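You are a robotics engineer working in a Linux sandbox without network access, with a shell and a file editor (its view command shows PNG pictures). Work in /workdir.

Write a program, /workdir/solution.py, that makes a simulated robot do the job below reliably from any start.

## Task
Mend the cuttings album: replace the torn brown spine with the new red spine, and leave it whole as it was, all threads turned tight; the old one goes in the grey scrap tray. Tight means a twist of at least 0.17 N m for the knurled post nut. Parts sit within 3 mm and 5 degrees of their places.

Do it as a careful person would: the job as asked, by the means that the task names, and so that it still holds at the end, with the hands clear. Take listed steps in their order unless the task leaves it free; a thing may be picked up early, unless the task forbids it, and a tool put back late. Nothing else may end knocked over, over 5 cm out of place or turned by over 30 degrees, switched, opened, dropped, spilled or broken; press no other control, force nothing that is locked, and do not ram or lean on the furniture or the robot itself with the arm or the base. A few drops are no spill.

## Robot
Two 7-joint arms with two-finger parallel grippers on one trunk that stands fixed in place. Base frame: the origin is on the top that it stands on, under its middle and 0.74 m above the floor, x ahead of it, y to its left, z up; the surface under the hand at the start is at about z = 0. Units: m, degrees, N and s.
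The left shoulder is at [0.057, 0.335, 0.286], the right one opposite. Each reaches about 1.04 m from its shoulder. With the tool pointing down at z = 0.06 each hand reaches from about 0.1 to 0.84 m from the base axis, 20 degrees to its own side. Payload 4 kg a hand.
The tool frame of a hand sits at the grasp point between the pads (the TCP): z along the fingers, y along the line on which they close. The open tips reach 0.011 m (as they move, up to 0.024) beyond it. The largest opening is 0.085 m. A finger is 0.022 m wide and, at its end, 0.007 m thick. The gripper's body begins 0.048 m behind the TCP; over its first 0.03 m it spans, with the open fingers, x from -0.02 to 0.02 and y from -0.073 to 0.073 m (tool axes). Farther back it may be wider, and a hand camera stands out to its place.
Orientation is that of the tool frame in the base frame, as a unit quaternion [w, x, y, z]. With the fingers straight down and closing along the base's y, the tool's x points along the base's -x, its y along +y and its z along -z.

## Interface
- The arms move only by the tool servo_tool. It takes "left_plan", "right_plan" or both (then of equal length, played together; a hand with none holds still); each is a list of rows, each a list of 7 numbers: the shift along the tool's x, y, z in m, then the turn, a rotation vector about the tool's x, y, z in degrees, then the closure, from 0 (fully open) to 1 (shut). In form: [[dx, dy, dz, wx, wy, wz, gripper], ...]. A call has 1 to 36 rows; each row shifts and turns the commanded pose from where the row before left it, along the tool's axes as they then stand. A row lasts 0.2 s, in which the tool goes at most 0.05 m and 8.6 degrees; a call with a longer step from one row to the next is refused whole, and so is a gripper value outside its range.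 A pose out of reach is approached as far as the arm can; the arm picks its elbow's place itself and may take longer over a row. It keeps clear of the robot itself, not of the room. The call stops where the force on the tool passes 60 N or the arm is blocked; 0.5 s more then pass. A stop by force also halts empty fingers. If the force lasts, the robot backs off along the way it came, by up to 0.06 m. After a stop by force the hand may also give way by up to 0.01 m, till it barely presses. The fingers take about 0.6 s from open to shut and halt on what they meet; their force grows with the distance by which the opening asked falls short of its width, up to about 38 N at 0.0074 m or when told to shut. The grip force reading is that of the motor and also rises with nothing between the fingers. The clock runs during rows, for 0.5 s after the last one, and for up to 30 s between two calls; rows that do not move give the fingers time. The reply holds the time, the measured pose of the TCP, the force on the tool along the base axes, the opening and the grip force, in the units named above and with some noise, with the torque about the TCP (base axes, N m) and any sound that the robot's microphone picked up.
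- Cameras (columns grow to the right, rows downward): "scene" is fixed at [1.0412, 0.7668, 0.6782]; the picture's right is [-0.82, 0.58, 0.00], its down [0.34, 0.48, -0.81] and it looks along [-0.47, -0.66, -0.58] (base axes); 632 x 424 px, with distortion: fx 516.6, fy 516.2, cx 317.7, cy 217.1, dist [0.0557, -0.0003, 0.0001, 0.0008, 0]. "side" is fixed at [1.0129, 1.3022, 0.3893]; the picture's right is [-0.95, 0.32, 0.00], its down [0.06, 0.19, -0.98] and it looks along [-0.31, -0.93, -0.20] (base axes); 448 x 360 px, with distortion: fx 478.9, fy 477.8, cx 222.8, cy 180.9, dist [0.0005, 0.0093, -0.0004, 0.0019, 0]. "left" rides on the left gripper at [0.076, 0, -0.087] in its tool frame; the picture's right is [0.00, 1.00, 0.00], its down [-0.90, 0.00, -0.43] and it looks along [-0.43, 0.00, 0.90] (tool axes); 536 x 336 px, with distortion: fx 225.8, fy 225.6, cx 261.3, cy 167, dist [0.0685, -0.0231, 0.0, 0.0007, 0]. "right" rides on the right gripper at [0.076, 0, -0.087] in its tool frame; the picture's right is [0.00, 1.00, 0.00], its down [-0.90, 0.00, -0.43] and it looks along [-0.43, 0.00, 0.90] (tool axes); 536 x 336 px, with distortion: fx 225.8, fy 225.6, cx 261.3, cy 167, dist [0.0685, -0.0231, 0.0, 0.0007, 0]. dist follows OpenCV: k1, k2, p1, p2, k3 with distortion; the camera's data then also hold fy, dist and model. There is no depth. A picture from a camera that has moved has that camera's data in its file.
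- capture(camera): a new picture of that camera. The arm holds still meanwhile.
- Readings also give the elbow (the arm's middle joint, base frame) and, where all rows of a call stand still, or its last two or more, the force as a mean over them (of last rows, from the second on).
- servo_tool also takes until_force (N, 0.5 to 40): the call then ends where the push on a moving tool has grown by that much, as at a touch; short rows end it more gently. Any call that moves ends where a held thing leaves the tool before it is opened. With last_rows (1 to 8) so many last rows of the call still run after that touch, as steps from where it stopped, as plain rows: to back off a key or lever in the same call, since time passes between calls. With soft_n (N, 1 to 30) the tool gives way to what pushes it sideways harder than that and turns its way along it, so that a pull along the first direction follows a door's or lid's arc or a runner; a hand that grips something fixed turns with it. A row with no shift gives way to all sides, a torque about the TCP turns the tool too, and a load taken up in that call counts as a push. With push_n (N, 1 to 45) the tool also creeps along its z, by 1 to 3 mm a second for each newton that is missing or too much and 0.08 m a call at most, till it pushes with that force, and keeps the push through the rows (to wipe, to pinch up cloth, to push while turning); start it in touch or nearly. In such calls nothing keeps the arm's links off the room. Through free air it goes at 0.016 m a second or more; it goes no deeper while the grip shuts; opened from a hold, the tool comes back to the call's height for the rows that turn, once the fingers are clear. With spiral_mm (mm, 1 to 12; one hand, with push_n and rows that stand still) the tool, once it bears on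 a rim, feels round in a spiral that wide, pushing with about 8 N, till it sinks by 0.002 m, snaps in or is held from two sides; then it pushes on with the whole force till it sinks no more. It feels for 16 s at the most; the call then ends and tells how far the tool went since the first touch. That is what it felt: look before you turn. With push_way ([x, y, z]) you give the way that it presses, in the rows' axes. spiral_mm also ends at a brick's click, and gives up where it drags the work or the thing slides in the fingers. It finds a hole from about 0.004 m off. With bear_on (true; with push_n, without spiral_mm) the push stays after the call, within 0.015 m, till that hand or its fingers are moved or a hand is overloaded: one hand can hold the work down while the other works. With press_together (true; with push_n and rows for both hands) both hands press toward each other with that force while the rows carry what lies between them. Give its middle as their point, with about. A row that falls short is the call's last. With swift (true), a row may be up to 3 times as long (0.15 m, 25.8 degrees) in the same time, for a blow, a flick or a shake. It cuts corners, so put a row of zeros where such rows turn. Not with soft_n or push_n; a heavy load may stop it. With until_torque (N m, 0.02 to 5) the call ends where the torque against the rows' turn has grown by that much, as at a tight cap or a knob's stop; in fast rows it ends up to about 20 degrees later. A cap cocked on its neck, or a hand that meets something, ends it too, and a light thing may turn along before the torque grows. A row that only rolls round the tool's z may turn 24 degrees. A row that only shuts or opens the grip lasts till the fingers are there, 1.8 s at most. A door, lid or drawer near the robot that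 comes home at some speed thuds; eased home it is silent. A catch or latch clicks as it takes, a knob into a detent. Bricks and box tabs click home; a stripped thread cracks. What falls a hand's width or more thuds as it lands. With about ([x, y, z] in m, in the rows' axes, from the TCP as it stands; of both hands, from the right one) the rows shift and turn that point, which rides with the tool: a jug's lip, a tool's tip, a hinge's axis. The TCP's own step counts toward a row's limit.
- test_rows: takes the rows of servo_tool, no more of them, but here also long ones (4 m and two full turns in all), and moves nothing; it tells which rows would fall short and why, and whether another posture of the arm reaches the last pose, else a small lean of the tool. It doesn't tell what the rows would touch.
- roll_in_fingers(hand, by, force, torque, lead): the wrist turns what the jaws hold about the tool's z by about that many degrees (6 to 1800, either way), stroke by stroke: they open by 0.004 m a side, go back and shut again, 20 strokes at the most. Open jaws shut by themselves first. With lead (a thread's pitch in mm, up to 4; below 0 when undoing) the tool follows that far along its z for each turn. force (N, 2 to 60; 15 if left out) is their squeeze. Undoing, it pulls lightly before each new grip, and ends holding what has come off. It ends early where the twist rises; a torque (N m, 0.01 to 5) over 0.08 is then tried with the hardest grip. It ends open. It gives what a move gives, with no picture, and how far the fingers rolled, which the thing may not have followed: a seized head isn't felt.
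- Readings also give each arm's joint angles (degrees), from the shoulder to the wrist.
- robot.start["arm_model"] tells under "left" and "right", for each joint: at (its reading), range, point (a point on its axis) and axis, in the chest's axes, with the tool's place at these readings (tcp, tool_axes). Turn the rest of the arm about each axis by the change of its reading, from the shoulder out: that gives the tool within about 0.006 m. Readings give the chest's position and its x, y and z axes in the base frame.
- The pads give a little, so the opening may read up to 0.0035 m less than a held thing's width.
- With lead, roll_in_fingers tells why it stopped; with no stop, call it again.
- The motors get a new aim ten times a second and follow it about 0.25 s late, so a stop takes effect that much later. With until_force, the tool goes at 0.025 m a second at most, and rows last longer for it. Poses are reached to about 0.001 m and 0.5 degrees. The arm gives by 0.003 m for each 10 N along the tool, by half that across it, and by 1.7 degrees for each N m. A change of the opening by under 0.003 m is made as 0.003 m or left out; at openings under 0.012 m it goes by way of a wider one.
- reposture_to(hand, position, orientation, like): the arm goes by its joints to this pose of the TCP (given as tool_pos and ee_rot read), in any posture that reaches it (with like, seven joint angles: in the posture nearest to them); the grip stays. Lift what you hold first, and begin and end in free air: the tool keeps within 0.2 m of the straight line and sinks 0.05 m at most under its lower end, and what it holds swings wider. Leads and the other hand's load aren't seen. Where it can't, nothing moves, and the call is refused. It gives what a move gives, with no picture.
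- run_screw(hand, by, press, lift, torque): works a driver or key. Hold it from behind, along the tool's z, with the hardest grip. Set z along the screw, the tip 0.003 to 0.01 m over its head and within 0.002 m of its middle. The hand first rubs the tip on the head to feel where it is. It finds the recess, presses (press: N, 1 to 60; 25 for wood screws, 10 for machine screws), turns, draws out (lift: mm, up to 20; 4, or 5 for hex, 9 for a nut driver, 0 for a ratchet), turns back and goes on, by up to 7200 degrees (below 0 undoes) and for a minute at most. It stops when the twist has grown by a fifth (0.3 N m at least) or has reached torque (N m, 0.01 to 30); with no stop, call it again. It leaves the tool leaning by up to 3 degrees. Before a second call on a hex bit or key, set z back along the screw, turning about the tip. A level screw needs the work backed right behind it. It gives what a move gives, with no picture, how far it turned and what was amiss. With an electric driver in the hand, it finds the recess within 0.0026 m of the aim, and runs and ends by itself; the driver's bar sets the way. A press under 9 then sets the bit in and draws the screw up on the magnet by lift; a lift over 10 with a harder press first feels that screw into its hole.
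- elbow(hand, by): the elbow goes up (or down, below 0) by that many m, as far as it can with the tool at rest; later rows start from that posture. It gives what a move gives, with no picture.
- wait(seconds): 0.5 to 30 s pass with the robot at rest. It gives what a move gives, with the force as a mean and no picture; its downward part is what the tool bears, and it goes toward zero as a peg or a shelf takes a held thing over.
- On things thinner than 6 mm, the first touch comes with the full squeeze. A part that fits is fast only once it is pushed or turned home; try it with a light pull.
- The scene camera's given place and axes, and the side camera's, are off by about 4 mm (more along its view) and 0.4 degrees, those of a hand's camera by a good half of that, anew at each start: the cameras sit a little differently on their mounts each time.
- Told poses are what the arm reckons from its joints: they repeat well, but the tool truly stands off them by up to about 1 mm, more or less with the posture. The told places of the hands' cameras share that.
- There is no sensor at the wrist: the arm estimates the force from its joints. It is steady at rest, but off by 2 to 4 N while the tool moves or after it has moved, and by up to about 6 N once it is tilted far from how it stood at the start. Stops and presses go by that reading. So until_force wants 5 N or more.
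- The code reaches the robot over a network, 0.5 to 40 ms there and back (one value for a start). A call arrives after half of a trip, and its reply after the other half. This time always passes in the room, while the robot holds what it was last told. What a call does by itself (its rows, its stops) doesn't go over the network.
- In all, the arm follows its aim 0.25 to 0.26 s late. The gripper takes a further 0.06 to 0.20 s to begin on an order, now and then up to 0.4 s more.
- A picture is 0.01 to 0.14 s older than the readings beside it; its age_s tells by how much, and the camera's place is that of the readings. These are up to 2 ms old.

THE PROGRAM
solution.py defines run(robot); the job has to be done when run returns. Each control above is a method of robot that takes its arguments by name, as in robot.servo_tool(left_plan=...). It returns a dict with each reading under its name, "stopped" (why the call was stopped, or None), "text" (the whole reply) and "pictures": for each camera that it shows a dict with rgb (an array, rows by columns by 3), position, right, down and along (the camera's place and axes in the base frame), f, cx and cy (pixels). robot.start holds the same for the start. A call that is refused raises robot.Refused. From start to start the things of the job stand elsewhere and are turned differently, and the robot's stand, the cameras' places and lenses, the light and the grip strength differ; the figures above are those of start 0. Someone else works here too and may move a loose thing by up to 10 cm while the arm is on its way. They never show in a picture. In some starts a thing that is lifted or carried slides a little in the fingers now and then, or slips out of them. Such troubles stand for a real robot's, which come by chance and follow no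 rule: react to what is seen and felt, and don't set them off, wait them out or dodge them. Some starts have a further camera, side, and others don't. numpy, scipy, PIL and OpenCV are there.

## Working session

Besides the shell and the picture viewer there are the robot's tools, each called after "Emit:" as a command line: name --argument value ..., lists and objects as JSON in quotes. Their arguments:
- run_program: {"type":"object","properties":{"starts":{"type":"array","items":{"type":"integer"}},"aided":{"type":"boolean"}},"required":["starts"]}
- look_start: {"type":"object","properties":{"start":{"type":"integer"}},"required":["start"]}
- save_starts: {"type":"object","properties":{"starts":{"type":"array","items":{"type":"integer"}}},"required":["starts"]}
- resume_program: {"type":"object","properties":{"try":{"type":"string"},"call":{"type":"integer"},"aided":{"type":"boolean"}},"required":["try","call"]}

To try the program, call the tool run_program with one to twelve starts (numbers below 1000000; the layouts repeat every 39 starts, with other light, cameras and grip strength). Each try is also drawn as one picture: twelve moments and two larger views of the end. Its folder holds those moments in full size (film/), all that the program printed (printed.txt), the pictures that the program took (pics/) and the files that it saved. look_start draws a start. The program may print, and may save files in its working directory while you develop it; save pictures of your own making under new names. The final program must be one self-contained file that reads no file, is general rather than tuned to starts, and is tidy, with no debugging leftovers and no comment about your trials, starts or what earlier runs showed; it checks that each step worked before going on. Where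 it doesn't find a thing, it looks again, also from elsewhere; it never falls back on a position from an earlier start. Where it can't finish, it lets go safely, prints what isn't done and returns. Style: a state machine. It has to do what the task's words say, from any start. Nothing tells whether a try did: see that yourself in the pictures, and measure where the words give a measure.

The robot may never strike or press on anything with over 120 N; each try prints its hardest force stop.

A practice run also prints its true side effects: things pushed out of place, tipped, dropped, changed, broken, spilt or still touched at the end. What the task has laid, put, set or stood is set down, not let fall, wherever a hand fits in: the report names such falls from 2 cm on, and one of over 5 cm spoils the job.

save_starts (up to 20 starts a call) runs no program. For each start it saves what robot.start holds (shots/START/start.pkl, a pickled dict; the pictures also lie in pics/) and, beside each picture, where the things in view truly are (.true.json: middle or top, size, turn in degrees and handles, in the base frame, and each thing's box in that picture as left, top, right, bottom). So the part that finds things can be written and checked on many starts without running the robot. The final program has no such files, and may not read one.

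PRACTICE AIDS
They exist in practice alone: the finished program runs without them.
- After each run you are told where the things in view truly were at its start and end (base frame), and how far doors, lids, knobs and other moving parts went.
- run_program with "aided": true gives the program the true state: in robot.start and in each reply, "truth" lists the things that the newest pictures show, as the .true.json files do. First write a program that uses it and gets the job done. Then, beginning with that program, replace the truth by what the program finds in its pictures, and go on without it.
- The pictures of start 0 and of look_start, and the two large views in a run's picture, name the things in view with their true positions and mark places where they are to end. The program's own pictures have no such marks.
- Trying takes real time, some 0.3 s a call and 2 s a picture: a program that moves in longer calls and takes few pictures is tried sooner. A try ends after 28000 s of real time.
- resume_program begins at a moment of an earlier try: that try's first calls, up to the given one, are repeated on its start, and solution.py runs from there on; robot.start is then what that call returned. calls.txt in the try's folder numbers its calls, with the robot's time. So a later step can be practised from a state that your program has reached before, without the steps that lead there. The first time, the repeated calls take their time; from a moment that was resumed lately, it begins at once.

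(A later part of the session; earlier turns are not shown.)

```bash
cd /workdir; ls; ls dev src; wc -l src/*.py; cat dev/mk.sh
```

```text
__pycache__
bak
dev
pics
runs
shots
solution.py
src
start0
tmp
dev:
base.py
bundle.py
cal2.py
cal3.py
co.py
col.py
dbg.py
e1.py
e2.py
e3.py
e4.py
e5.py
e6.py
e7.py
e8.py
e9.py
ed.py
ev.py
ev2.py
inh.py
kin.py
lib.py
mk.sh
mock.py
old_arm.py
overlay.py
reach.py
red.py
rr.py
tents.py
tr.py
truth.py
v1.py

src:
a_geom.py
b_arm.py
c_view.py
d_shape.py
e_fit.py
f_things.py
g_hands.py
h_job.py
   80 src/a_geom.py
  198 src/b_arm.py
   90 src/c_view.py
   96 src/d_shape.py
  157 src/e_fit.py
  239 src/f_things.py
  254 src/g_hands.py
  170 src/h_job.py
 1284 total
#!/bin/sh
cd /workdir; cat src/*.py dev/overlay.py $1 > solution.py; python3 -m py_compile solution.py && cp -r src bak/src_$(date +%d_%H%M%S); wc -l solution.py
```

```bash
cd /workdir; cat src/a_geom.py src/b_arm.py src/c_view.py src/d_shape.py
```

```text
"""Mend the cuttings album: swap the torn brown spine for the new red one."""
import collections
import enum
import itertools

import cv2
import numpy as np
from scipy.spatial.transform import Rotation

X, Y, Z = np.eye(3)


# ---------------------------------------------------------------- geometry

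def turn(vector):
    """Rotation matrix of a rotation vector in degrees."""
    return cv2.Rodrigues(np.radians(np.asarray(vector, float)))[0]


def turn_of(matrix):
    """Rotation vector, in degrees, of a rotation matrix."""
    return Rotation.from_matrix(matrix).as_rotvec(degrees=True)


def frame(position=(0, 0, 0), rotation=np.eye(3)):
    pose = np.eye(4)
    pose[:3, :3], pose[:3, 3] = rotation, position
    return pose


def shift(x=0.0, y=0.0, z=0.0):
    return frame((x, y, z))


def spin(axis, degrees):
    return frame(rotation=turn(axis * degrees))


def inverse(pose):
    return frame(-pose[:3, :3].T @ pose[:3, 3], pose[:3, :3].T)


def apply(pose, points):
    return np.asarray(points, float) @ pose[:3, :3].T + pose[:3, 3]


def heading(pose):
    return np.degrees(np.arctan2(pose[1, 0], pose[0, 0]))


def tilt(pose):
    return np.degrees(np.arccos(np.clip(pose[2, 2], -1, 1)))


def wrap(degrees):
    return (degrees + 180.0) % 360.0 - 180.0


def gap(a, b):
    """Distance in m and angle in degrees between two poses."""
    return np.linalg.norm(a[:3, 3] - b[:3, 3]), np.linalg.norm(turn_of(a[:3, :3].T @ b[:3, :3]))


def at_height(pose, z):
    return shift(z=z - pose[2, 3]) @ pose


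def swivelled(pose, degrees):
    """The pose turned on the spot about the vertical."""
    return frame(pose[:3, 3], turn(degrees * Z) @ pose[:3, :3])


def unit(vector):
    return vector / np.linalg.norm(vector, axis=-1, keepdims=True)


class Trouble(Exception):
    """A step did not go as planned."""


# ---------------------------------------------------------------- arms

FULL_OPENING = 0.085
FINGERS_DOWN = frame(rotation=np.diag([-1.0, 1.0, -1.0]))
WRIST, CAMERA = np.array([0, 0, -0.3095]), np.array([0.076, 0, -0.087])
LONGEST, SHORTEST = 0.724, 0.27  # workable distances from shoulder to wrist
HIGH = 0.33  # tool height that clears everything on the table
IDLE = {"left": (0.36, 0.50, HIGH), "right": (0.30, -0.28, HIGH)}  # a wall stands close on the right


def tip_reach(opening):
    """How far the finger tips stand beyond the TCP at this opening."""
    return float(np.interp(opening, [0, .015, .025, .033, .044, .055, .07, .085],
                           [.0243, .0245, .0241, .0234, .0222, .0203, .0165, .0111]))


def path_between(a, b, yaw, step):
    """Poses on the straight way from a to b, turning by yaw about the vertical."""
    bend = turn_of(a[:3, :3].T @ turn(-yaw * Z) @ b[:3, :3])
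    way = b[:3, 3] - a[:3, 3]
    count = int(max(np.linalg.norm(way) / step, (abs(yaw) + np.linalg.norm(bend)) / 7.5)) + 1
    return [frame(a[:3, 3] + way * t, turn(yaw * t * Z) @ a[:3, :3] @ turn(bend * t))
            for t in np.arange(1, count + 1) / count]


class Arm:
    """One arm with its camera, moved by absolute poses of its tool."""

    def __init__(self, cell, side):
        self.cell, self.side = cell, side
        start = cell.readings
        chest = frame(start["chest position"], np.array(start["chest axes"]).T)
        model = start["arm_model"][side]
        joints = apply(chest, model["point"])
        self.sense = np.sign(np.dot(model["axis"][6], model["tool_axes"][2]))
        self.shoulder = np.r_[joints[0, :2], joints[1, 2]]
        self.other_base = self.shoulder[:2] * [1, -1]
        camera = View(start["pictures"][side]).told
        self.lever = (camera[:3, 3] - self.pose[:3, 3]) @ camera[:3, :3]
        self.mount, self.asked, self.load = np.eye(4), FULL_OPENING, None

    def reading(self, name):
        return self.cell.readings[f"{self.side}_{name}"]

    @property
    def pose(self):
        w, x, y, z = self.reading("ee_rot")
        return frame(self.reading("tool_pos"), Rotation.from_quat([x, y, z, w]).as_matrix())

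    @property
    def opening(self):
        return self.reading("grip_width")

    @property
    def holding(self):
        return self.load is not None and self.opening > self.load.shape.width - 0.006

    def look(self):
        view = View(self.cell.picture(self.side), self.mount)
        view.told[:3, 3] = self.pose[:3, 3] + view.told[:3, :3] @ self.lever
        return view.hide(self.pose, finger_hulls(self.opening))

    def azimuth(self, pose):
        x, y, _ = apply(pose, WRIST) - self.shoulder
        return np.degrees(np.arctan2(y, x))

    def twist(self, pose):
        """The angle of the last joint with the tool at this pose and the elbow up."""
        return wrap(self.azimuth(pose) - heading(pose))

    def upright(self, position, twist):
        pose = shift(*position) @ FINGERS_DOWN
        return pose @ spin(Z, twist - self.twist(pose))

    def nearer(self, pose):
        """The pose, drawn in towards the shoulder as far as is needed to reach it."""
        way = apply(pose, WRIST) - self.shoulder
        return shift(*way[:2] * min(0.0, np.sqrt(LONGEST ** 2 - way[2] ** 2) / np.hypot(*way[:2]) - 1)) @ pose

    def strain(self, pose):
        """How awkward a pose is: nothing where it is easy, tens where it is out of reach."""
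        stretch, twist = np.linalg.norm(apply(pose, WRIST) - self.shoulder), abs(self.twist(pose))
        hand = apply(pose, [0 * Z, CAMERA, WRIST])[:, :2]
        excess = [40 * (stretch - 0.70), 2000 * (stretch - LONGEST), 40 * (0.32 - stretch), 2000 * (SHORTEST - stretch),
                  (twist - 120) / 20, twist - 155, *60 * (0.17 - np.linalg.norm(hand - self.other_base, axis=1)),
                  *60 * (0.12 - np.linalg.norm(hand, axis=1))]
        return np.maximum(excess, 0).sum()

    def play(self, poses, **options):
        """Run through poses. Only a guarded move may end early; returns whether it did."""
        for first in range(0, len(poses), 36):
            leg, rows = [self.pose, *poses[first:first + 36]], []
            for a, b in zip(leg, leg[1:]):
                change = inverse(a) @ b
                rows.append([*change[:3, 3], *turn_of(change[:3, :3]), 1 - self.asked / FULL_OPENING])
            stopped = self.cell.call("servo_tool", **{f"{self.side}_plan": np.round(rows, 6).tolist()}, **options)["stopped"]
            if self.load and not self.holding:
                raise Trouble(f"the {self.load.name} slipped out of the fingers")
            if stopped and options:
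                return True
            if stopped or gap(self.pose, leg[-1])[0] > 0.02:
                raise Trouble(f"the {self.side} arm did not get through: {stopped or 'it fell short'}")
        return False

    def move(self, goal, step=0.04, **options):
        return self.play(path_between(self.pose, goal, wrap(heading(goal) - heading(self.pose)), step), **options)

    def settle(self, goal):
        """Move to a pose and correct until the readings agree with it."""
        for _ in range(4):
            distance, angle = gap(self.pose, goal)
            if distance < 0.0003 and angle < 0.12:
                return
            self.move(goal, 0.02)
        if gap(self.pose, goal)[0] > 0.003:
            raise Trouble(f"the {self.side} arm does not reach")

    def feel(self, goal, force=6.0):
        """Move gently until something resists; returns how far above the goal the tool stands."""
        self.move(goal, 0.002, until_force=force)
        return self.pose[2, 3] - goal[2, 3]

    @property
    def wound(self):
        """The present twist, counted on beyond half a turn."""
        joint = self.sense * self.reading("joint angles")[6]
        return joint + wrap(self.twist(self.pose) - joint)

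    def raise_elbow(self):
        """Turning the tool swings the elbow out to the side; bring it back over the arm's line."""
        line = unit(apply(self.pose, WRIST) - self.shoulder)
        side, elbow = unit(np.cross(Z, line)), self.reading("elbow") - self.shoulder
        if abs(elbow @ side) > max(0.04, 0.3 * elbow @ np.cross(line, side)) and abs(self.wound) < 165:
            self.cell.call("elbow", hand=self.side, by=0.3)

    def swing(self, goal):
        """Move through free air, turning the way round that the wrist allows."""
        distance, angle = gap(self.pose, goal)
        if distance > 0.001 or angle > 0.5:
            yaw = wrap(self.azimuth(goal) - self.azimuth(self.pose)) + self.wound - self.twist(goal)
            poses = [self.nearer(pose) for pose in path_between(self.pose, goal, yaw, 0.035)]
            for leg in np.array_split(poses, int(abs(yaw) / 42) + 1):
                self.play(leg)
                self.raise_elbow()

    def travel(self, goal, level=0.0):
        """Up, across and down, round the other arm's base and with most of the turn left to the end."""
        level = max(level, self.pose[2, 3], goal[2, 3])
        first, last = (self.nearer(at_height(pose, level)) for pose in (self.pose, goal))
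        if level > self.pose[2, 3] + 0.002:
            self.move(first)
        if abs(self.wound) > 150:
            first = swivelled(first, self.wound - np.clip(self.wound, -140, 140))
            self.swing(first)
        start, way = first[:2, 3], last[:2, 3] - first[:2, 3]
        if np.linalg.norm(way) > 0.15:
            via = start + np.clip((self.other_base - start) @ way / (way @ way), 0.3, 0.7) * way - self.other_base
            detour = max(1.0, 0.19 / np.linalg.norm(via))
            if detour > 1 or abs(wrap(heading(last) - heading(first))) > 30 or self.strain(last) > 1 or self.strain(first) > 1:
                via = shift(*self.other_base + via * detour - start) @ first
                self.swing(swivelled(via, self.azimuth(via) - self.azimuth(first)))
        self.swing(last)
        self.swing(goal)

    def grip(self, opening):
        if abs(opening - self.asked) > 0.001:
            self.asked = min(opening, FULL_OPENING)
            self.play([self.pose])

    def roll(self, degrees, **options):
        """Turn what is between the fingers; returns how far they rolled and why they stopped."""
        reply = self.cell.call("roll_in_fingers", hand=self.side, by=degrees, **options)
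        self.asked = self.opening
        return reply["fingers rolled"], reply["stopped"] or ""

    def park(self):
        self.travel(self.upright(IDLE[self.side], np.clip(self.wound, -120, 120)))


class Cell:
    """The robot with its latest readings."""

    def __init__(self, robot):
        self.robot, self.readings = robot, dict(robot.start)
        self.arms = [Arm(self, side) for side in ("left", "right")]

    def call(self, name, **arguments):
        try:
            reply = getattr(self.robot, name)(**arguments)
        except self.robot.Refused as refusal:
            raise Trouble(f"{name} was refused: {refusal}") from refusal
        self.readings.update({key: value for key, value in reply.items() if key.startswith(("left_", "right_", "clock"))})
        return reply

    def picture(self, camera):
        return self.call("capture", camera=camera)["pictures"][camera]


# ---------------------------------------------------------------- pictures

def ramp(value, zero, one):
    return np.clip((value - zero) / (one - zero), 0, 1)


def materials(rgb):
    """How well each pixel fits each material, judged against the colour of the table's wood."""
    red, green, blue = np.moveaxis(np.log(cv2.GaussianBlur(rgb, (0, 0), 0.7) + 8), -1, 0)
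    warm, yellow = red - green, green - blue
    wood = (warm > 0.08) & (warm < 0.45) & (yellow > 0.1) & (yellow < 0.65) & (green > 4.3) & (rgb[..., 0] < 250)
    table = [0.2, 0.33, 5.0]
    if wood.mean() > 0.03:
        wood &= green >= np.percentile(green[wood], 40)
        table = [np.median(channel[wood]) for channel in (warm, yellow, green)]
    warm, yellow, level = warm - table[0], yellow - table[1], green - table[2]
    colourless = ramp(warm, -0.03, -0.08) * ramp(warm, -0.34, -0.27)
    glare = ramp(rgb[..., 0], 244, 252)  # with red clipped, only the yellowness tells brass from paper
    maps = {
        "green": ramp(warm, -0.22, -0.32) * ramp(yellow, -0.2, -0.05),
        "pale": np.maximum(colourless * ramp(yellow, 0.2, 0.05) * ramp(level, -1.2, -0.8), glare * ramp(yellow, -0.11, -0.17)),
        "grey": np.maximum(colourless * ramp(yellow, -0.1, -0.2) * ramp(level, 0.0, -0.3), ramp(level, -1.7, -2.1)),
        "brass": np.maximum(ramp(warm - 0.33 * yellow, -0.025, -0.07) * ramp(warm, -0.14, -0.08) * ramp(yellow, -0.1, 0.0)
                            * ramp(level, -1.7, -1.3), glare * ramp(warm, -0.03, -0.08) * ramp(yellow, -0.1, -0.04)),
        "brown": ramp(warm - 0.2 * yellow, 0.04, 0.08) * ramp(warm - yellow, 0.35, 0.2) * ramp(level, -1.9, -1.5),
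        "red": ramp(warm - yellow, 0.3, 0.5) * ramp(warm, 0.1, 0.25),
    }
    maps["cover"] = np.maximum(maps["green"], ramp(level, -0.6, -0.9) * ramp(warm, 0.0, -0.08))
    return {name: value.astype(np.float32) for name, value in maps.items()}


def finger_hulls(opening):
    """Corner points of the two fingers and their links, in the tool frame."""
    half, tip = opening / 2, tip_reach(opening)
    pad = [(half, tip), (half + 0.008, tip), (half, tip - 0.04), (half + 0.012, tip - 0.04)]
    link = [(half, tip - 0.038), (half + 0.013, tip - 0.034), (half + 0.036, tip - 0.05), (0.07, -0.065),
            (min(half, 0.024), -0.065)]
    return [[(x, side * y, z) for y, z in outline for x in (-width, width)]
            for outline, width in ((pad, 0.0115), (link, 0.015)) for side in (1, -1)]


class View:
    """One picture with its camera; mount is the correction to the camera's told place."""

    def __init__(self, picture, mount=np.eye(4)):
        self.rgb = np.asarray(picture["rgb"], np.float32)
        axes = np.c_[picture["right"], picture["down"], picture["along"]]
        self.told, self.mount = frame(picture["position"], turn(turn_of(axes))), mount
        self.focal = np.array([picture["f"], picture.get("fy", picture["f"])])
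        self.centre = np.array([picture["cx"], picture["cy"]]) - 0.5
        self.dist = np.asarray(picture.get("dist", np.zeros(5)), float)
        self.size = np.array(self.rgb.shape[1::-1])
        self.hidden = np.zeros(self.rgb.shape[:2], np.uint8)
        self.materials = materials(self.rgb)

    @property
    def pose(self):
        return self.told @ self.mount

    def hide(self, pose, hulls):
        for hull in hulls:
            outline = cv2.convexHull(self.project(apply(pose, hull)).round().astype(np.int32))
            cv2.fillConvexPoly(self.hidden, outline, 1)
            cv2.polylines(self.hidden, [outline], True, 1, 5)
        return self

    def project(self, points):
        """Pixels of base-frame points; those behind the camera land far outside."""
        local = apply(inverse(self.pose), points)
        depth = np.maximum(local[..., 2], 1e-3)
        x, y = local[..., 0] / depth, local[..., 1] / depth
        r2 = np.minimum(x * x + y * y, 2.5)
        k1, k2, p1, p2, k3 = self.dist
        scale = 1 + r2 * (k1 + r2 * (k2 + r2 * k3))
        bent = np.stack([x * scale + 2 * p1 * x * y + p2 * (r2 + 2 * x * x),
                         y * scale + 2 * p2 * x * y + p1 * (r2 + 2 * y * y)], -1)
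        return np.where(local[..., 2:] > 0.005, bent * self.focal + self.centre, -1e4)

    def shows(self, pixels, border=2):
        inside = np.all((pixels >= border) & (pixels <= self.size - 1 - border), -1)
        column, row = np.moveaxis(np.clip(pixels, 0, self.size - 1).round().astype(int), -1, 0)
        return inside & (self.hidden[row, column] == 0)

    def sample(self, pixels, material=None):
        """Colours, or the fit to a material, at a two-dimensional array of pixels."""
        grid = np.clip(pixels, -10, 2000).astype(np.float32)
        return cv2.remap(self.materials[material] if material else self.rgb, grid[..., 0], grid[..., 1],
                         cv2.INTER_LINEAR, borderMode=cv2.BORDER_REPLICATE)


# ---------------------------------------------------------------- shapes

POST_X, POST_TOP, COVER_TOP = 0.075, 0.060, 0.032


class Shape:
    """Points on the edges of a thing, and the boxes that it fills, in its own frame.

    x runs along the spine and y towards the album's fore-edge. The origin of a part is on its top face
    between the holes; that of the album and the tray is on the table. blur is how many pixels an edge may be off.
    """

    def __init__(self, material, length, width, middle=0.0, thickness=0.0, height=None, blur=1):
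        self.material, self.length, self.width, self.middle = material, length, width, middle
        self.thickness, self.height, self.blur = thickness, height or thickness, blur
        self.points, self.tangents, self.outward = (np.zeros((0, 3)) for _ in range(3))
        self.faces, self.inside, self.kinds, self.boxes = np.zeros((0, 2, 3)), np.zeros(0, "U8"), np.zeros(0, "U8"), []

    def add(self, points, tangents, outward, faces=(0, 0), material=None, kind="side"):
        """Edge points. With two faces an edge counts on the outline only, without them wherever it shows."""
        def each(value):
            return np.broadcast_to(value, np.shape(points))
        self.points = np.r_[self.points, points]
        self.tangents = np.r_[self.tangents, each(tangents)]
        self.outward = np.r_[self.outward, each(outward)]
        self.faces = np.r_[self.faces, np.stack([each(face) for face in faces], 1)]
        self.inside = np.r_[self.inside, [material or self.material] * len(points)]
        self.kinds = np.r_[self.kinds, [kind] * len(points)]
        return self

    def line(self, a, b, outward, spacing=0.003, **options):
        a, b = np.array(a, float), np.array(b, float)
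        count = int(np.ceil(np.linalg.norm(b - a) / spacing))
        return self.add(a + np.outer((np.arange(count) + 0.5) / count, b - a), unit(b - a), outward, **options)

    def prism(self, section, length):
        """The outline of a (y, z) section, given counter-clockwise, drawn out along x."""
        section = np.c_[np.zeros(len(section)), section]
        for before, corner, after in zip(np.roll(section, 1, 0), section, np.roll(section, -1, 0)):
            first, second = unit(np.cross(corner - before, X)), unit(np.cross(after - corner, X))
            if np.cross(first, second)[0] > 0:
                self.line(corner - X * length / 2, corner + X * length / 2, first + second, faces=(first, second))
            for end in (X, -X):
                self.line(corner + end * length / 2, after + end * length / 2, second + end, 0.002,
                          faces=(second, end), kind="across")
        return self

    def slab(self, length, y, z):
        self.boxes.append(((-length / 2, y[0], z[0]), (length / 2, y[1], z[1])))
        return self.prism([(y[0], z[0]), (y[1], z[0]), (y[1], z[1]), (y[0], z[1])], length)

    def ring(self, centre, radius, count, face=None):
        """The rim of a face, or without one the rim of a hole."""
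        angles = np.linspace(0, 2 * np.pi, count, endpoint=False)
        radial = np.c_[np.cos(angles), np.sin(angles), np.zeros(count)]
        points, tangents = centre + radius * radial, np.cross(Z, radial)
        if face is None:
            return self.add(points, tangents, -radial, kind="hole")
        return self.add(points, tangents, radial + face, faces=(radial, face))

    def post_holes(self):
        for side in (1, -1):
            self.ring(X * side * POST_X, 0.0036, 20)
        return self

    def patch(self, x, y, z, material):
        for end, sign in zip((0, 1), (-1, 1)):
            self.line((x[0], y[end], z), (x[1], y[end], z), sign * Y, 0.002, material=material)
            self.line((x[end], y[0], z), (x[end], y[1], z), sign * X, 0.002, material=material, kind="across")
        return self


def flat_part(material, length, width, thickness):
    return Shape(material, length, width, 0, thickness).slab(length, (-width / 2, width / 2), (-thickness, 0)).post_holes()


def spine_part(material):
    shape = Shape(material, 0.24, 0.044, -0.002, 0.008, 0.034).post_holes()
    shape.prism([(-0.024, -0.034), (-0.020, -0.034), (-0.020, -0.008), (0.020, -0.008), (0.020, 0), (-0.024, 0)], 0.24)
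    shape.boxes = [((-0.12, -0.024, -0.008), (0.12, 0.020, 0)), ((-0.12, -0.024, -0.034), (0.12, -0.020, 0))]
    if material == "red":
        for x, side in itertools.product((0.053, -0.053), (1, -1)):
            shape.line((x + side * 0.0013, -0.021, 0), (x + side * 0.0013, 0.017, 0), -side * X, 0.002, kind="across")
    return shape


ALBUM = Shape("cover", 0.24, 0.13, 0.086).slab(0.2397, (-0.019, 0.1508), (0.029, 0.0312))
ALBUM.patch((-0.0503, 0.0503), (0.0607, 0.1112), COVER_TOP, "pale").boxes.append(((-0.118, -0.019, 0), (0.118, 0.149, 0.03)))
TRAY = Shape("grey", 0.29, 0.095, blur=3).slab(0.287, (-0.046, 0.046), (0.003, 0.03))
NUT = Shape("brass", 0.025, 0.025, 0, 0.01).ring(-0.0013 * Z, 0.0121, 48, Z).ring(-0.0092 * Z, 0.0121, 48, -Z)
NUT.ring(0, 0.0034, 20).boxes.append(((-0.011, -0.011, -0.01), (0.011, 0.011, 0)))
BAR = flat_part("brass", 0.21, 0.018, 0.008)
STRIP = flat_part("pale", 0.22, 0.026, 0.006)
BROWN_SPINE, RED_SPINE = spine_part("brown"), spine_part("red")
```

```bash
cd /workdir; cat src/e_fit.py src/f_things.py
```

```text
# ---------------------------------------------------------------- measuring

def behind(points, eye, shape, pose):
    """Which points the boxes of a shape hide from the eye."""
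    start, ends = apply(inverse(pose), eye), apply(inverse(pose), points)
    hidden = np.zeros(len(points), bool)
    for low, high in shape.boxes:
        cuts = (np.array([low, high])[:, None] + [[[2e-4]], [[-2e-4]]] - start) / (ends - start + 1e-12)
        enter, leave = cuts.min(0).max(1), cuts.max(0).min(1)
        hidden |= (enter < leave) & (enter < 1) & (leave > 0)
    return hidden


class Trace:
    """The edges of a shape that a view should show, and how strongly it shows one beside each."""

    def __init__(self, view, shape, pose, reach, others=()):
        eye, rotation = view.pose[:3, 3], pose[:3, :3]
        points = apply(pose, shape.points)
        facing = np.einsum("nfk,nk->nf", shape.faces @ rotation.T, eye - points)
        keep = (facing.prod(1) <= 0) & view.shows(view.project(points), 4)
        for other, where in [(shape, pose), *others]:
            keep[keep] = ~behind(points[keep], eye, other, where)
        self.points, self.kinds = points[keep], shape.kinds[keep]
        self.pixels = view.project(self.points)
        slopes = np.stack([view.project(self.points + 1e-4 * axis) - self.pixels for axis in np.eye(3)], -1) / 1e-4
        along, out = (np.einsum("nik,nk->ni", slopes, way[keep] @ rotation.T) for way in (shape.tangents, shape.outward))
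        self.normals = unit(along[:, ::-1] * [1, -1] + 1e-9)
        self.normals *= np.where((self.normals * out).sum(1) < 0, -1, 1)[:, None]
        self.gradient = np.einsum("ni,nik->nk", self.normals, slopes)
        self.offsets = np.arange(-2 * reach, 2 * reach + 1) / 2
        self.strength = self.profile(view, shape.inside[keep]) if keep.any() else np.zeros((0, len(self.offsets)))

    def profile(self, view, inside):
        steps = np.arange(2 * self.offsets[0] - 4, 2 * self.offsets[-1] + 5) / 2
        grid = self.pixels[:, None] + steps[:, None] * self.normals[:, None]
        aside = (self.normals[:, ::-1] * [1, -1])[:, None]
        colour = sum(view.sample(grid + side * aside) for side in (-1, 0, 1)) / 3
        inner, outer = colour[:, 2:-6], colour[:, 6:-2]
        self.contrast = np.linalg.norm(outer - inner, axis=-1)
        fit = np.zeros(grid.shape[:2])
        for material in set(inside):
            fit[inside == material] = view.sample(grid[inside == material], material)
        relative = self.contrast / (0.5 * np.linalg.norm(outer + inner, axis=-1) + 60)
        gate = (0.1 + 0.9 * fit[:, :-8]) * (1 - 0.5 * fit[:, 8:]) * view.shows(grid[:, 4:-4])
        return np.tanh(relative / 0.2) * gate

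    def nearest(self):
        """Offset in pixels and strength of the likeliest edge beside each point."""
        left, middle, right = self.contrast[:, :-2], self.contrast[:, 1:-1], self.contrast[:, 2:]
        score = self.strength[:, 1:-1] * (middle >= left) * (middle > right)
        best = np.argmax(score * np.exp(-(self.offsets[1:-1] / self.offsets[-1]) ** 2), 1)
        left, middle, right, score = (value[np.arange(len(best)), best] for value in (left, middle, right, score))
        fraction = 0.25 * (right - left) / np.maximum(2 * middle - left - right, 1e-6)
        return self.offsets[best + 1] + np.clip(fraction, -0.25, 0.25), score


def support(views, shape, pose, others=()):
    """The share of the shape's edges that the views bear out; sides, cross edges and holes count alike."""
    traces = [Trace(view, shape, pose, shape.blur, others) for view in views]
    found = np.concatenate([ramp(trace.strength[:, 1:-1].max(1), 0.1, 0.4) for trace in traces])
    kinds = np.concatenate([trace.kinds for trace in traces])
    groups = [found[kinds == kind] for kind in set(shape.kinds)]
    weights = [min(1.0, len(group) / 15) for group in groups]
    return sum(weight * group.mean() for weight, group in zip(weights, groups) if weight) / max(sum(weights), 1.5)


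def nudge(change):
    return frame(change[:3], turn(np.degrees(change[3:6])))


def in_radians(spread):
    return np.r_[spread[:3], np.radians(spread[3:])]


def fit_edges(views, shape, guess, spread, reaches, others=(), mount_spread=None):
    """The pose near a guess at which the shape's edges lie on those in the views.

    spread is the doubt about the guess: m along, then degrees about, the shape's axes.
    With mount_spread the views' common camera mount is corrected too.
    """
    doubt = np.r_[in_radians(spread), in_radians(mount_spread or [0] * 6)]
    state, pose, mount = np.zeros(12), guess, views[0].mount
    for reach in reaches:
        rows, misses, weights = [], [], []
        for view in views:
            trace = Trace(view, shape, pose, reach, others)
            if len(trace.points):
                blocks = []
                for body, sign in ((pose, 1), (view.pose, -1)):
                    push = sign * trace.gradient @ body[:3, :3]
                    blocks += [push, np.cross(apply(inverse(body), trace.points), push)]
                miss, weight = trace.nearest()
                rows.append(np.hstack(blocks) * doubt)
                misses.append(miss)
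                weights.append(weight)
        if not rows:
            break
        rows, misses, weights = np.vstack(rows), np.concatenate(misses), np.concatenate(weights)
        step = np.zeros(12)
        for scale in np.geomspace(reach, max(0.5, reach / 6), 6):
            weight = weights / (1 + ((misses - rows @ step) / scale) ** 2) ** 2 / max(1.0, scale) ** 2 / 2
            step = np.linalg.solve((rows.T * weight) @ rows + np.eye(12), (rows.T * weight) @ misses - state)
        state += step
        pose = guess @ nudge(state[:6] * doubt[:6])
        if mount_spread:
            for view in views:
                view.mount = mount @ nudge(state[6:] * doubt[6:])
    return pose


def measure(views, shape, guess, spread, slide=0.0, others=(), reach=12):
    """Fit a shape near a guess, trying places up to slide along its length; returns the pose and its score."""
    pose = fit_edges(views, shape, guess, spread, [reach, reach * 2 // 3, 4], others)
    if slide:
        places = [pose @ shift(x) for x in sorted(np.arange(-slide, slide + 1e-6, 0.001), key=abs)]
        pose = max(places, key=lambda place: support(views, shape, place, others))
    pose = fit_edges(views, shape, pose, spread, [4, 3, 2, 2], others)
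    return pose, support(views, shape, pose, others)


def patches(views, shape, material, height, middle, radius, count):
    """Level poses, best first, at which the shape's footprint stands out in its colour."""
    cell = max(shape.width / 14, radius / 150, 0.001)
    cell = min(cell, 0.005)
    half = int((radius + shape.length / 2) / cell) + 8
    steps = np.arange(-half, half + 1) * cell
    ground = np.stack([*np.meshgrid(middle[0] + steps, middle[1] + steps), np.full((len(steps),) * 2, height)], -1)
    evidence = np.zeros((len(steps), len(steps), 2), np.float32)
    for view in views:
        pixels = view.project(ground)
        evidence += view.shows(pixels)[..., None] * np.dstack([view.sample(pixels, material), np.ones(pixels.shape[:2])])
    evidence /= np.maximum(evidence[..., 1:], 1)
    inner = (np.array([shape.length, shape.width]) / cell).astype(int) | 1
    outer = inner + 2 * max(3, int(min(0.4 * shape.width, 0.03) / cell))
    beyond = np.hypot(*np.meshgrid(steps, steps)) > radius
    found = []
    for yaw in np.arange(0, 180, 3.0) if shape.length > shape.width else [0.0]:
        turned = cv2.warpAffine(evidence, cv2.getRotationMatrix2D((half, half), yaw, 1), evidence.shape[:2])
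        within, whole = (cv2.boxFilter(turned, -1, tuple(size.tolist()), normalize=False) for size in (inner, outer))
        around = whole - within
        score = (within[..., 0] / np.maximum(within[..., 1], 0.8 * inner.prod())
                 - 0.7 * around[..., 0] / np.maximum(around[..., 1], 0.3 * (outer.prod() - inner.prod())))
        score[beyond] = -1
        for _ in range(count):
            row, column = np.unravel_index(score.argmax(), score.shape)
            found.append((score[row, column], shift(*middle[:2], height) @ spin(Z, yaw) @ shift(steps[column], steps[row])))
            cv2.rectangle(score, (column, row) - inner // 2, (column, row) + inner // 2, -1, -1)
    best = []
    for score, pose in sorted(found, key=lambda entry: -entry[0]):
        if score > 0.15 and len(best) < count and all(
                np.any(np.abs(apply(inverse(other), pose[:3, 3])[:2]) > np.array([shape.length, shape.width]) * 0.6)
                for other in best):
            best.append(pose)
    return best




# ---------------------------------------------------------------- things

GOOD_FIT, SURE_FIT = 0.6, 0.9
CROSS = ((0, 0), (1, 0), (-1, 0), (0, 1), (0, -1))
SPINE_RESTS = [shift(0, 0.002, 0.041) @ spin(X, 8), shift(0, 0.011, 0.018) @ spin(X, -33)]


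class Thing:
    """Something on the table. Its pose rides with its carrier: the album, an arm, or nothing.

    rests are the ways in which it may lie, seen from the middle of its footprint;
    seat and park are its place on the posts and its place while the album is apart.
    """

    def __init__(self, name, shape, rests=None, colour=None, top=None, seat=None, park=None):
        self.name, self.shape, self.seat, self.park = name, shape, seat, park
        self.rests = rests or [shift(z=shape.height)]
        self.colour, self.top = colour or shape.material, top or shape.height
        self.carrier, self.local, self.where = None, None, "unknown"

    @property
    def pose(self):
        return self.carrier.pose @ self.local if self.carrier else self.local

    @property
    def footprint(self):
        """The level pose on the table under the thing's middle."""
        return shift(*self.pose[:2, 3]) @ spin(Z, heading(self.pose)) @ shift(y=self.shape.middle)

    def put(self, pose, carrier=None, where=None):
        self.carrier, self.local = carrier, inverse(carrier.pose) @ pose if carrier else pose
        self.where = where or self.where

    def spread(self, along, across, up, lean, yaw):
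        """The doubt about a pose, without the ways in which this thing cannot vary."""
        if self.shape is NUT:
            return [along, across, up, lean, lean, 0]
        if self.seat is None:
            return [along, across, 0.0005, 0, 0, yaw]
        return [along, across, up, lean, min(lean, 4), yaw]


class Eyes:
    """Keeps track of where the things are."""

    def __init__(self, cell):
        self.cell, self.arm, self.work_area = cell, None, None
        # Parts that lie on the cover shift the middle of what shows of it.
        rests = [shift(y=y - ALBUM.middle) for y in (0, 0.014, -0.014, 0.028, -0.028, 0.042)]
        self.album = Thing("album", ALBUM, rests, "green", COVER_TOP)
        self.tray = Thing("scrap tray", TRAY, [shift()], top=0.02)
        self.nuts = [Thing("post nut", NUT, seat=shift(side * POST_X, 0, 0.064), park=shift(side * 0.085, 0.096, 0.042))
                     for side in (1, -1)]
        self.bar = Thing("clamp bar", BAR, seat=shift(z=0.054), park=shift(0, 0.131, 0.040))
        self.strip = Thing("packing strip", STRIP, seat=shift(z=0.046), park=shift(0, 0.062, 0.038))
        # A spine is parked the wrong way round, its flange on the tops of the posts and its wall on the cover.
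        perch = shift(0.02, 0, POST_TOP) @ spin(Z, 180) @ spin(X, 4) @ shift(0, -0.007, 0.008)
        self.old, self.new = (Thing(name, shape, SPINE_RESTS, top=0.028, seat=shift(z=0.040), park=perch)
                              for name, shape in (("brown spine", BROWN_SPINE), ("red spine", RED_SPINE)))
        self.parts = [*self.nuts, self.bar, self.strip, self.old, self.new]
        for part in self.parts[:-1]:
            part.carrier, part.local, part.where = self.album, part.seat, "seat"

    def use(self, arm):
        """Let one arm work, with the other out of its way."""
        if arm is not self.arm:
            next(other for other in self.cell.arms if other is not arm).park()
            self.arm = arm

    def others(self, thing):
        return [other for other in (self.album, *self.parts) if other is not thing and other.where not in ("unknown", "lost")]

    def fit(self, thing, views, guess, spread, slide=0.0, reach=12):
        others = [(other.shape, guess @ other.local if other.carrier is thing else other.pose) for other in self.others(thing)]
        return measure(views, thing.shape, guess, thing.spread(*spread), slide * (thing.shape is not NUT), others, reach)

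    def best_fit(self, thing, views, guesses, *doubt):
        """Fit from one guess after another until one leaves no doubt; returns the best pose, or None."""
        twins = [other.pose for other in self.others(thing) if other.shape is thing.shape]
        best, best_score = None, GOOD_FIT
        for guess in guesses:
            pose, score = self.fit(thing, views, guess, *doubt)
            if score > best_score and all(gap(pose, twin)[0] > 0.015 for twin in twins):
                best, best_score = pose, score
            if best_score > SURE_FIT:
                break
        return best

    def over_album(self, pose):
        x, y, _ = apply(inverse(self.album.pose), pose[:3, 3])
        return abs(x) < 0.125 and -0.03 < y < 0.155

    def note(self, thing, pose):
        """Record a thing's measured pose, if there is one, and what lying there means."""
        if pose is None:
            return False
        if thing.seat is None:
            thing.put(at_height(pose, 0), None, "loose")
            return True
        seat, is_nut = self.album.pose @ thing.seat, thing.shape is NUT
        x, y, z = apply(inverse(seat), pose[:3, 3])
        if np.hypot(x, y) < (0.004 if is_nut else 0.006) and -0.005 < z < (0.01 if is_nut else 0.004):
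            thing.put(seat, self.album, "tight" if thing.where == "tight" else "seat")
        elif self.over_album(pose) and pose[2, 3] > COVER_TOP:
            thing.put(pose, self.album, "park" if gap(self.album.pose @ thing.park, pose)[0] < 0.006 else "loose")
        else:
            inside = np.all(np.abs(apply(inverse(self.tray.pose), pose[:3, 3])) < 0.032)
            thing.put(pose, None, "tray" if inside else "loose")
        return True

    def track(self, thing, views):
        """Measure a lying thing where it is thought to be; returns whether it is there."""
        doubt = (0.003, 0.003, 0.001, 2, 1.5) if thing.where in ("loose", "tray") else (0.003, 0.003, 0.0005, 0, 1.5)
        guesses = [thing.pose @ shift(0.005 * x, 0.005 * y) for x, y in CROSS]
        return self.note(thing, self.best_fit(thing, views, guesses, doubt, 0.008 * (thing is not self.album), 9))

    def track_held(self, part, view):
        """Measure how a part sits in the fingers, where it may have slid or tipped; returns whether it shows."""
        moves = [shift(), shift(z=-0.005), shift(z=0.005)]
        if part.shape is not NUT:
            moves += [spin(Y, pitch) for pitch in (3, -3, 7, -7, 14, -14)]
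        if part is self.new and tilt(part.pose) < 10:
            moves.insert(1, shift(y=2 * part.shape.middle) @ spin(Z, 180))
        doubt = (0.004, 0.001, 0.003, 6 if part.shape.height > 0.02 else 3, 0.7)
        pose = self.best_fit(part, [view], [part.pose @ move for move in moves], doubt, 0.012, 9)
        if pose is not None:
            part.put(pose, part.carrier)
        return pose is not None

    def guesses(self, thing, views, place):
        """Poses near a place at which to try the thing: on the table, the album or the posts."""
        near = thing.seat is not None and gap(place, self.album.footprint)[0] < 0.25
        if thing is self.album:
            yield thing.pose
        elif near and thing.where != "unknown":
            seat = self.album.pose @ thing.seat
            yield from (seat, at_height(seat, POST_TOP + thing.shape.thickness), self.album.pose @ thing.park)
        for floor in (0.0, COVER_TOP, 0.046, POST_TOP) if near else (0.0,):
            for spot in patches(views, thing.shape, thing.colour, floor + thing.top, place[:2, 3], 0.16, 2):
                away = wrap(heading(place) - heading(spot))
                turns = [away] if thing.shape is NUT else [0, 180] if thing.rests is SPINE_RESTS else [180 * round(away / 180)]
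                if not floor or self.over_album(spot):
                    yield from (at_height(spot, floor) @ spin(Z, yaw) @ rest for yaw in turns for rest in thing.rests)

    def identify(self, thing, views, place):
        """Find a thing in close views of a place, however it lies; returns whether it is there."""
        pose = self.best_fit(thing, views, self.guesses(thing, views, place), (0.01, 0.008, 0.008, 12, 4), 0.024)
        return self.note(thing, pose)

    def examine(self, thing, place, heights=(0.20, 0.14)):
        """Look at a place across and then along the thing; returns whether the thing is there."""
        def viewpoint(arm, height, yaws):
            poses = [at_height(place, height) @ spin(Z, yaw) @ FINGERS_DOWN @ shift(x) for yaw in yaws for x in (0.01, -0.03)]
            return min(poses, key=lambda pose: arm.strain(arm.nearer(pose)))

        self.use(min(self.cell.arms, key=lambda arm: arm.strain(viewpoint(arm, 0.06, (0, 180))) + (arm is not self.arm)))
        views = []
        for height, yaws in zip(heights, ((90, -90), (0, 180))):
            self.arm.travel(self.arm.nearer(viewpoint(self.arm, height, yaws)))
            views.append(self.arm.look())
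        return self.identify(thing, views, place)

    def overview(self):
        """Pictures from the fixed camera and from both hands as they stand."""
        return [View(self.cell.picture("scene")), *(arm.look() for arm in self.cell.arms)]

    def sightings(self, thing, views, near, radius):
        """Places near a pose that show the thing's colour and size and are safe to go to, likeliest first."""
        stands = [np.zeros(2), *(arm.shoulder[:2] for arm in self.cell.arms)]
        spots = patches(views, thing.shape, thing.colour, thing.top, near[:2, 3], radius, 4)
        return [at_height(spot, 0) @ spin(Z, 180 * round(wrap(heading(near) - heading(spot)) / 180)) for spot in spots
                if np.linalg.norm(spot[:2, 3] - stands, axis=1).min() > 0.1
                and (self.work_area is None or np.linalg.norm(spot[:2, 3] - self.work_area) < 0.58)]

    def find(self, thing):
        """Look for a thing where it was last seen, then all round that place from higher up."""
        place = thing.footprint
        for _ in range(3):
            if not self.examine(thing, place):
                break
            if gap(place, thing.footprint)[0] < 0.05:
                return
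            place = thing.footprint
        for arm in self.cell.arms:
            arm.park()
        for spot in self.sightings(thing, self.overview(), place, 0.35):
            if self.examine(thing, spot, (HIGH, HIGH)) and self.examine(thing, thing.footprint):
                return
        thing.where = "lost"
        raise Trouble(f"the {thing.name} is nowhere to be seen")

    def follow(self, thing, view):
        """Keep up with the album or the tray without moving a full hand; returns whether it was measured closely."""
        if self.track(thing, [view]) or self.identify(thing, [view], thing.footprint):
            return True
        spots = self.sightings(thing, self.overview(), thing.footprint, 0.15)
        if not spots:
            raise Trouble(f"the {thing.name} is not where it was")
        thing.put(spots[0] @ thing.rests[0])
        return False

    def confirm(self, part):
        """Look at a part that was laid down; only seeing it elsewhere counts against the touch."""
        views, where = [self.arm.look()], part.where
        if part.carrier:
            self.track(self.album, views)
        if not self.track(part, views) or part.where != where:
            self.examine(part, part.footprint)
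        if part.where != where:
            raise Trouble(f"the {part.name} is not where it was laid")

    def calibrate(self, arm):
        """Measure the album, and with it how this arm's camera sits, from four sides."""
        self.use(arm)
        middle = self.album.footprint[:2, 3]
        views, sense = [], np.copysign(1, arm.wound)
        for twist, height in ((115, 0.18), (40, 0.125), (-35, 0.17), (-110, 0.12)):
            arm.travel(arm.nearer(arm.upright((*middle, height), twist * sense)))
            views.append(arm.look())
        fits = [(0.0, None, None)]
        for spot in patches(views, ALBUM, "green", COVER_TOP, middle, 0.16, 1):
            for yaw in (0, 180):
                self.album.put(at_height(spot, 0) @ spin(Z, yaw) @ self.album.rests[0])
                others = [(other.shape, other.pose) for other in self.others(self.album)]
                for view in views:
                    view.mount = np.eye(4)
                self.album.put(fit_edges(views, ALBUM, self.album.pose, [0.01, 0.01, 0, 0, 0, 3], [12, 12, 8, 4, 3, 2, 2],
                                         others, [0.003, 0.003, 0.004, 0.3, 0.3, 0.3]))
                worst = min(support([view], ALBUM, self.album.pose, others) for view in views)
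                bar = self.fit(self.bar, views, self.bar.pose, (0.002, 0.002, 0.001, 0, 0.5), reach=6)[1]
                fits.append((min(worst, bar + 0.25), self.album.pose, views[0].mount))
        score, pose, mount = max(fits, key=lambda fit: fit[0])
        if score:
            self.album.put(pose, where="loose")
        if score < GOOD_FIT:
            raise Trouble("the album does not show clearly")
        arm.mount = mount
```

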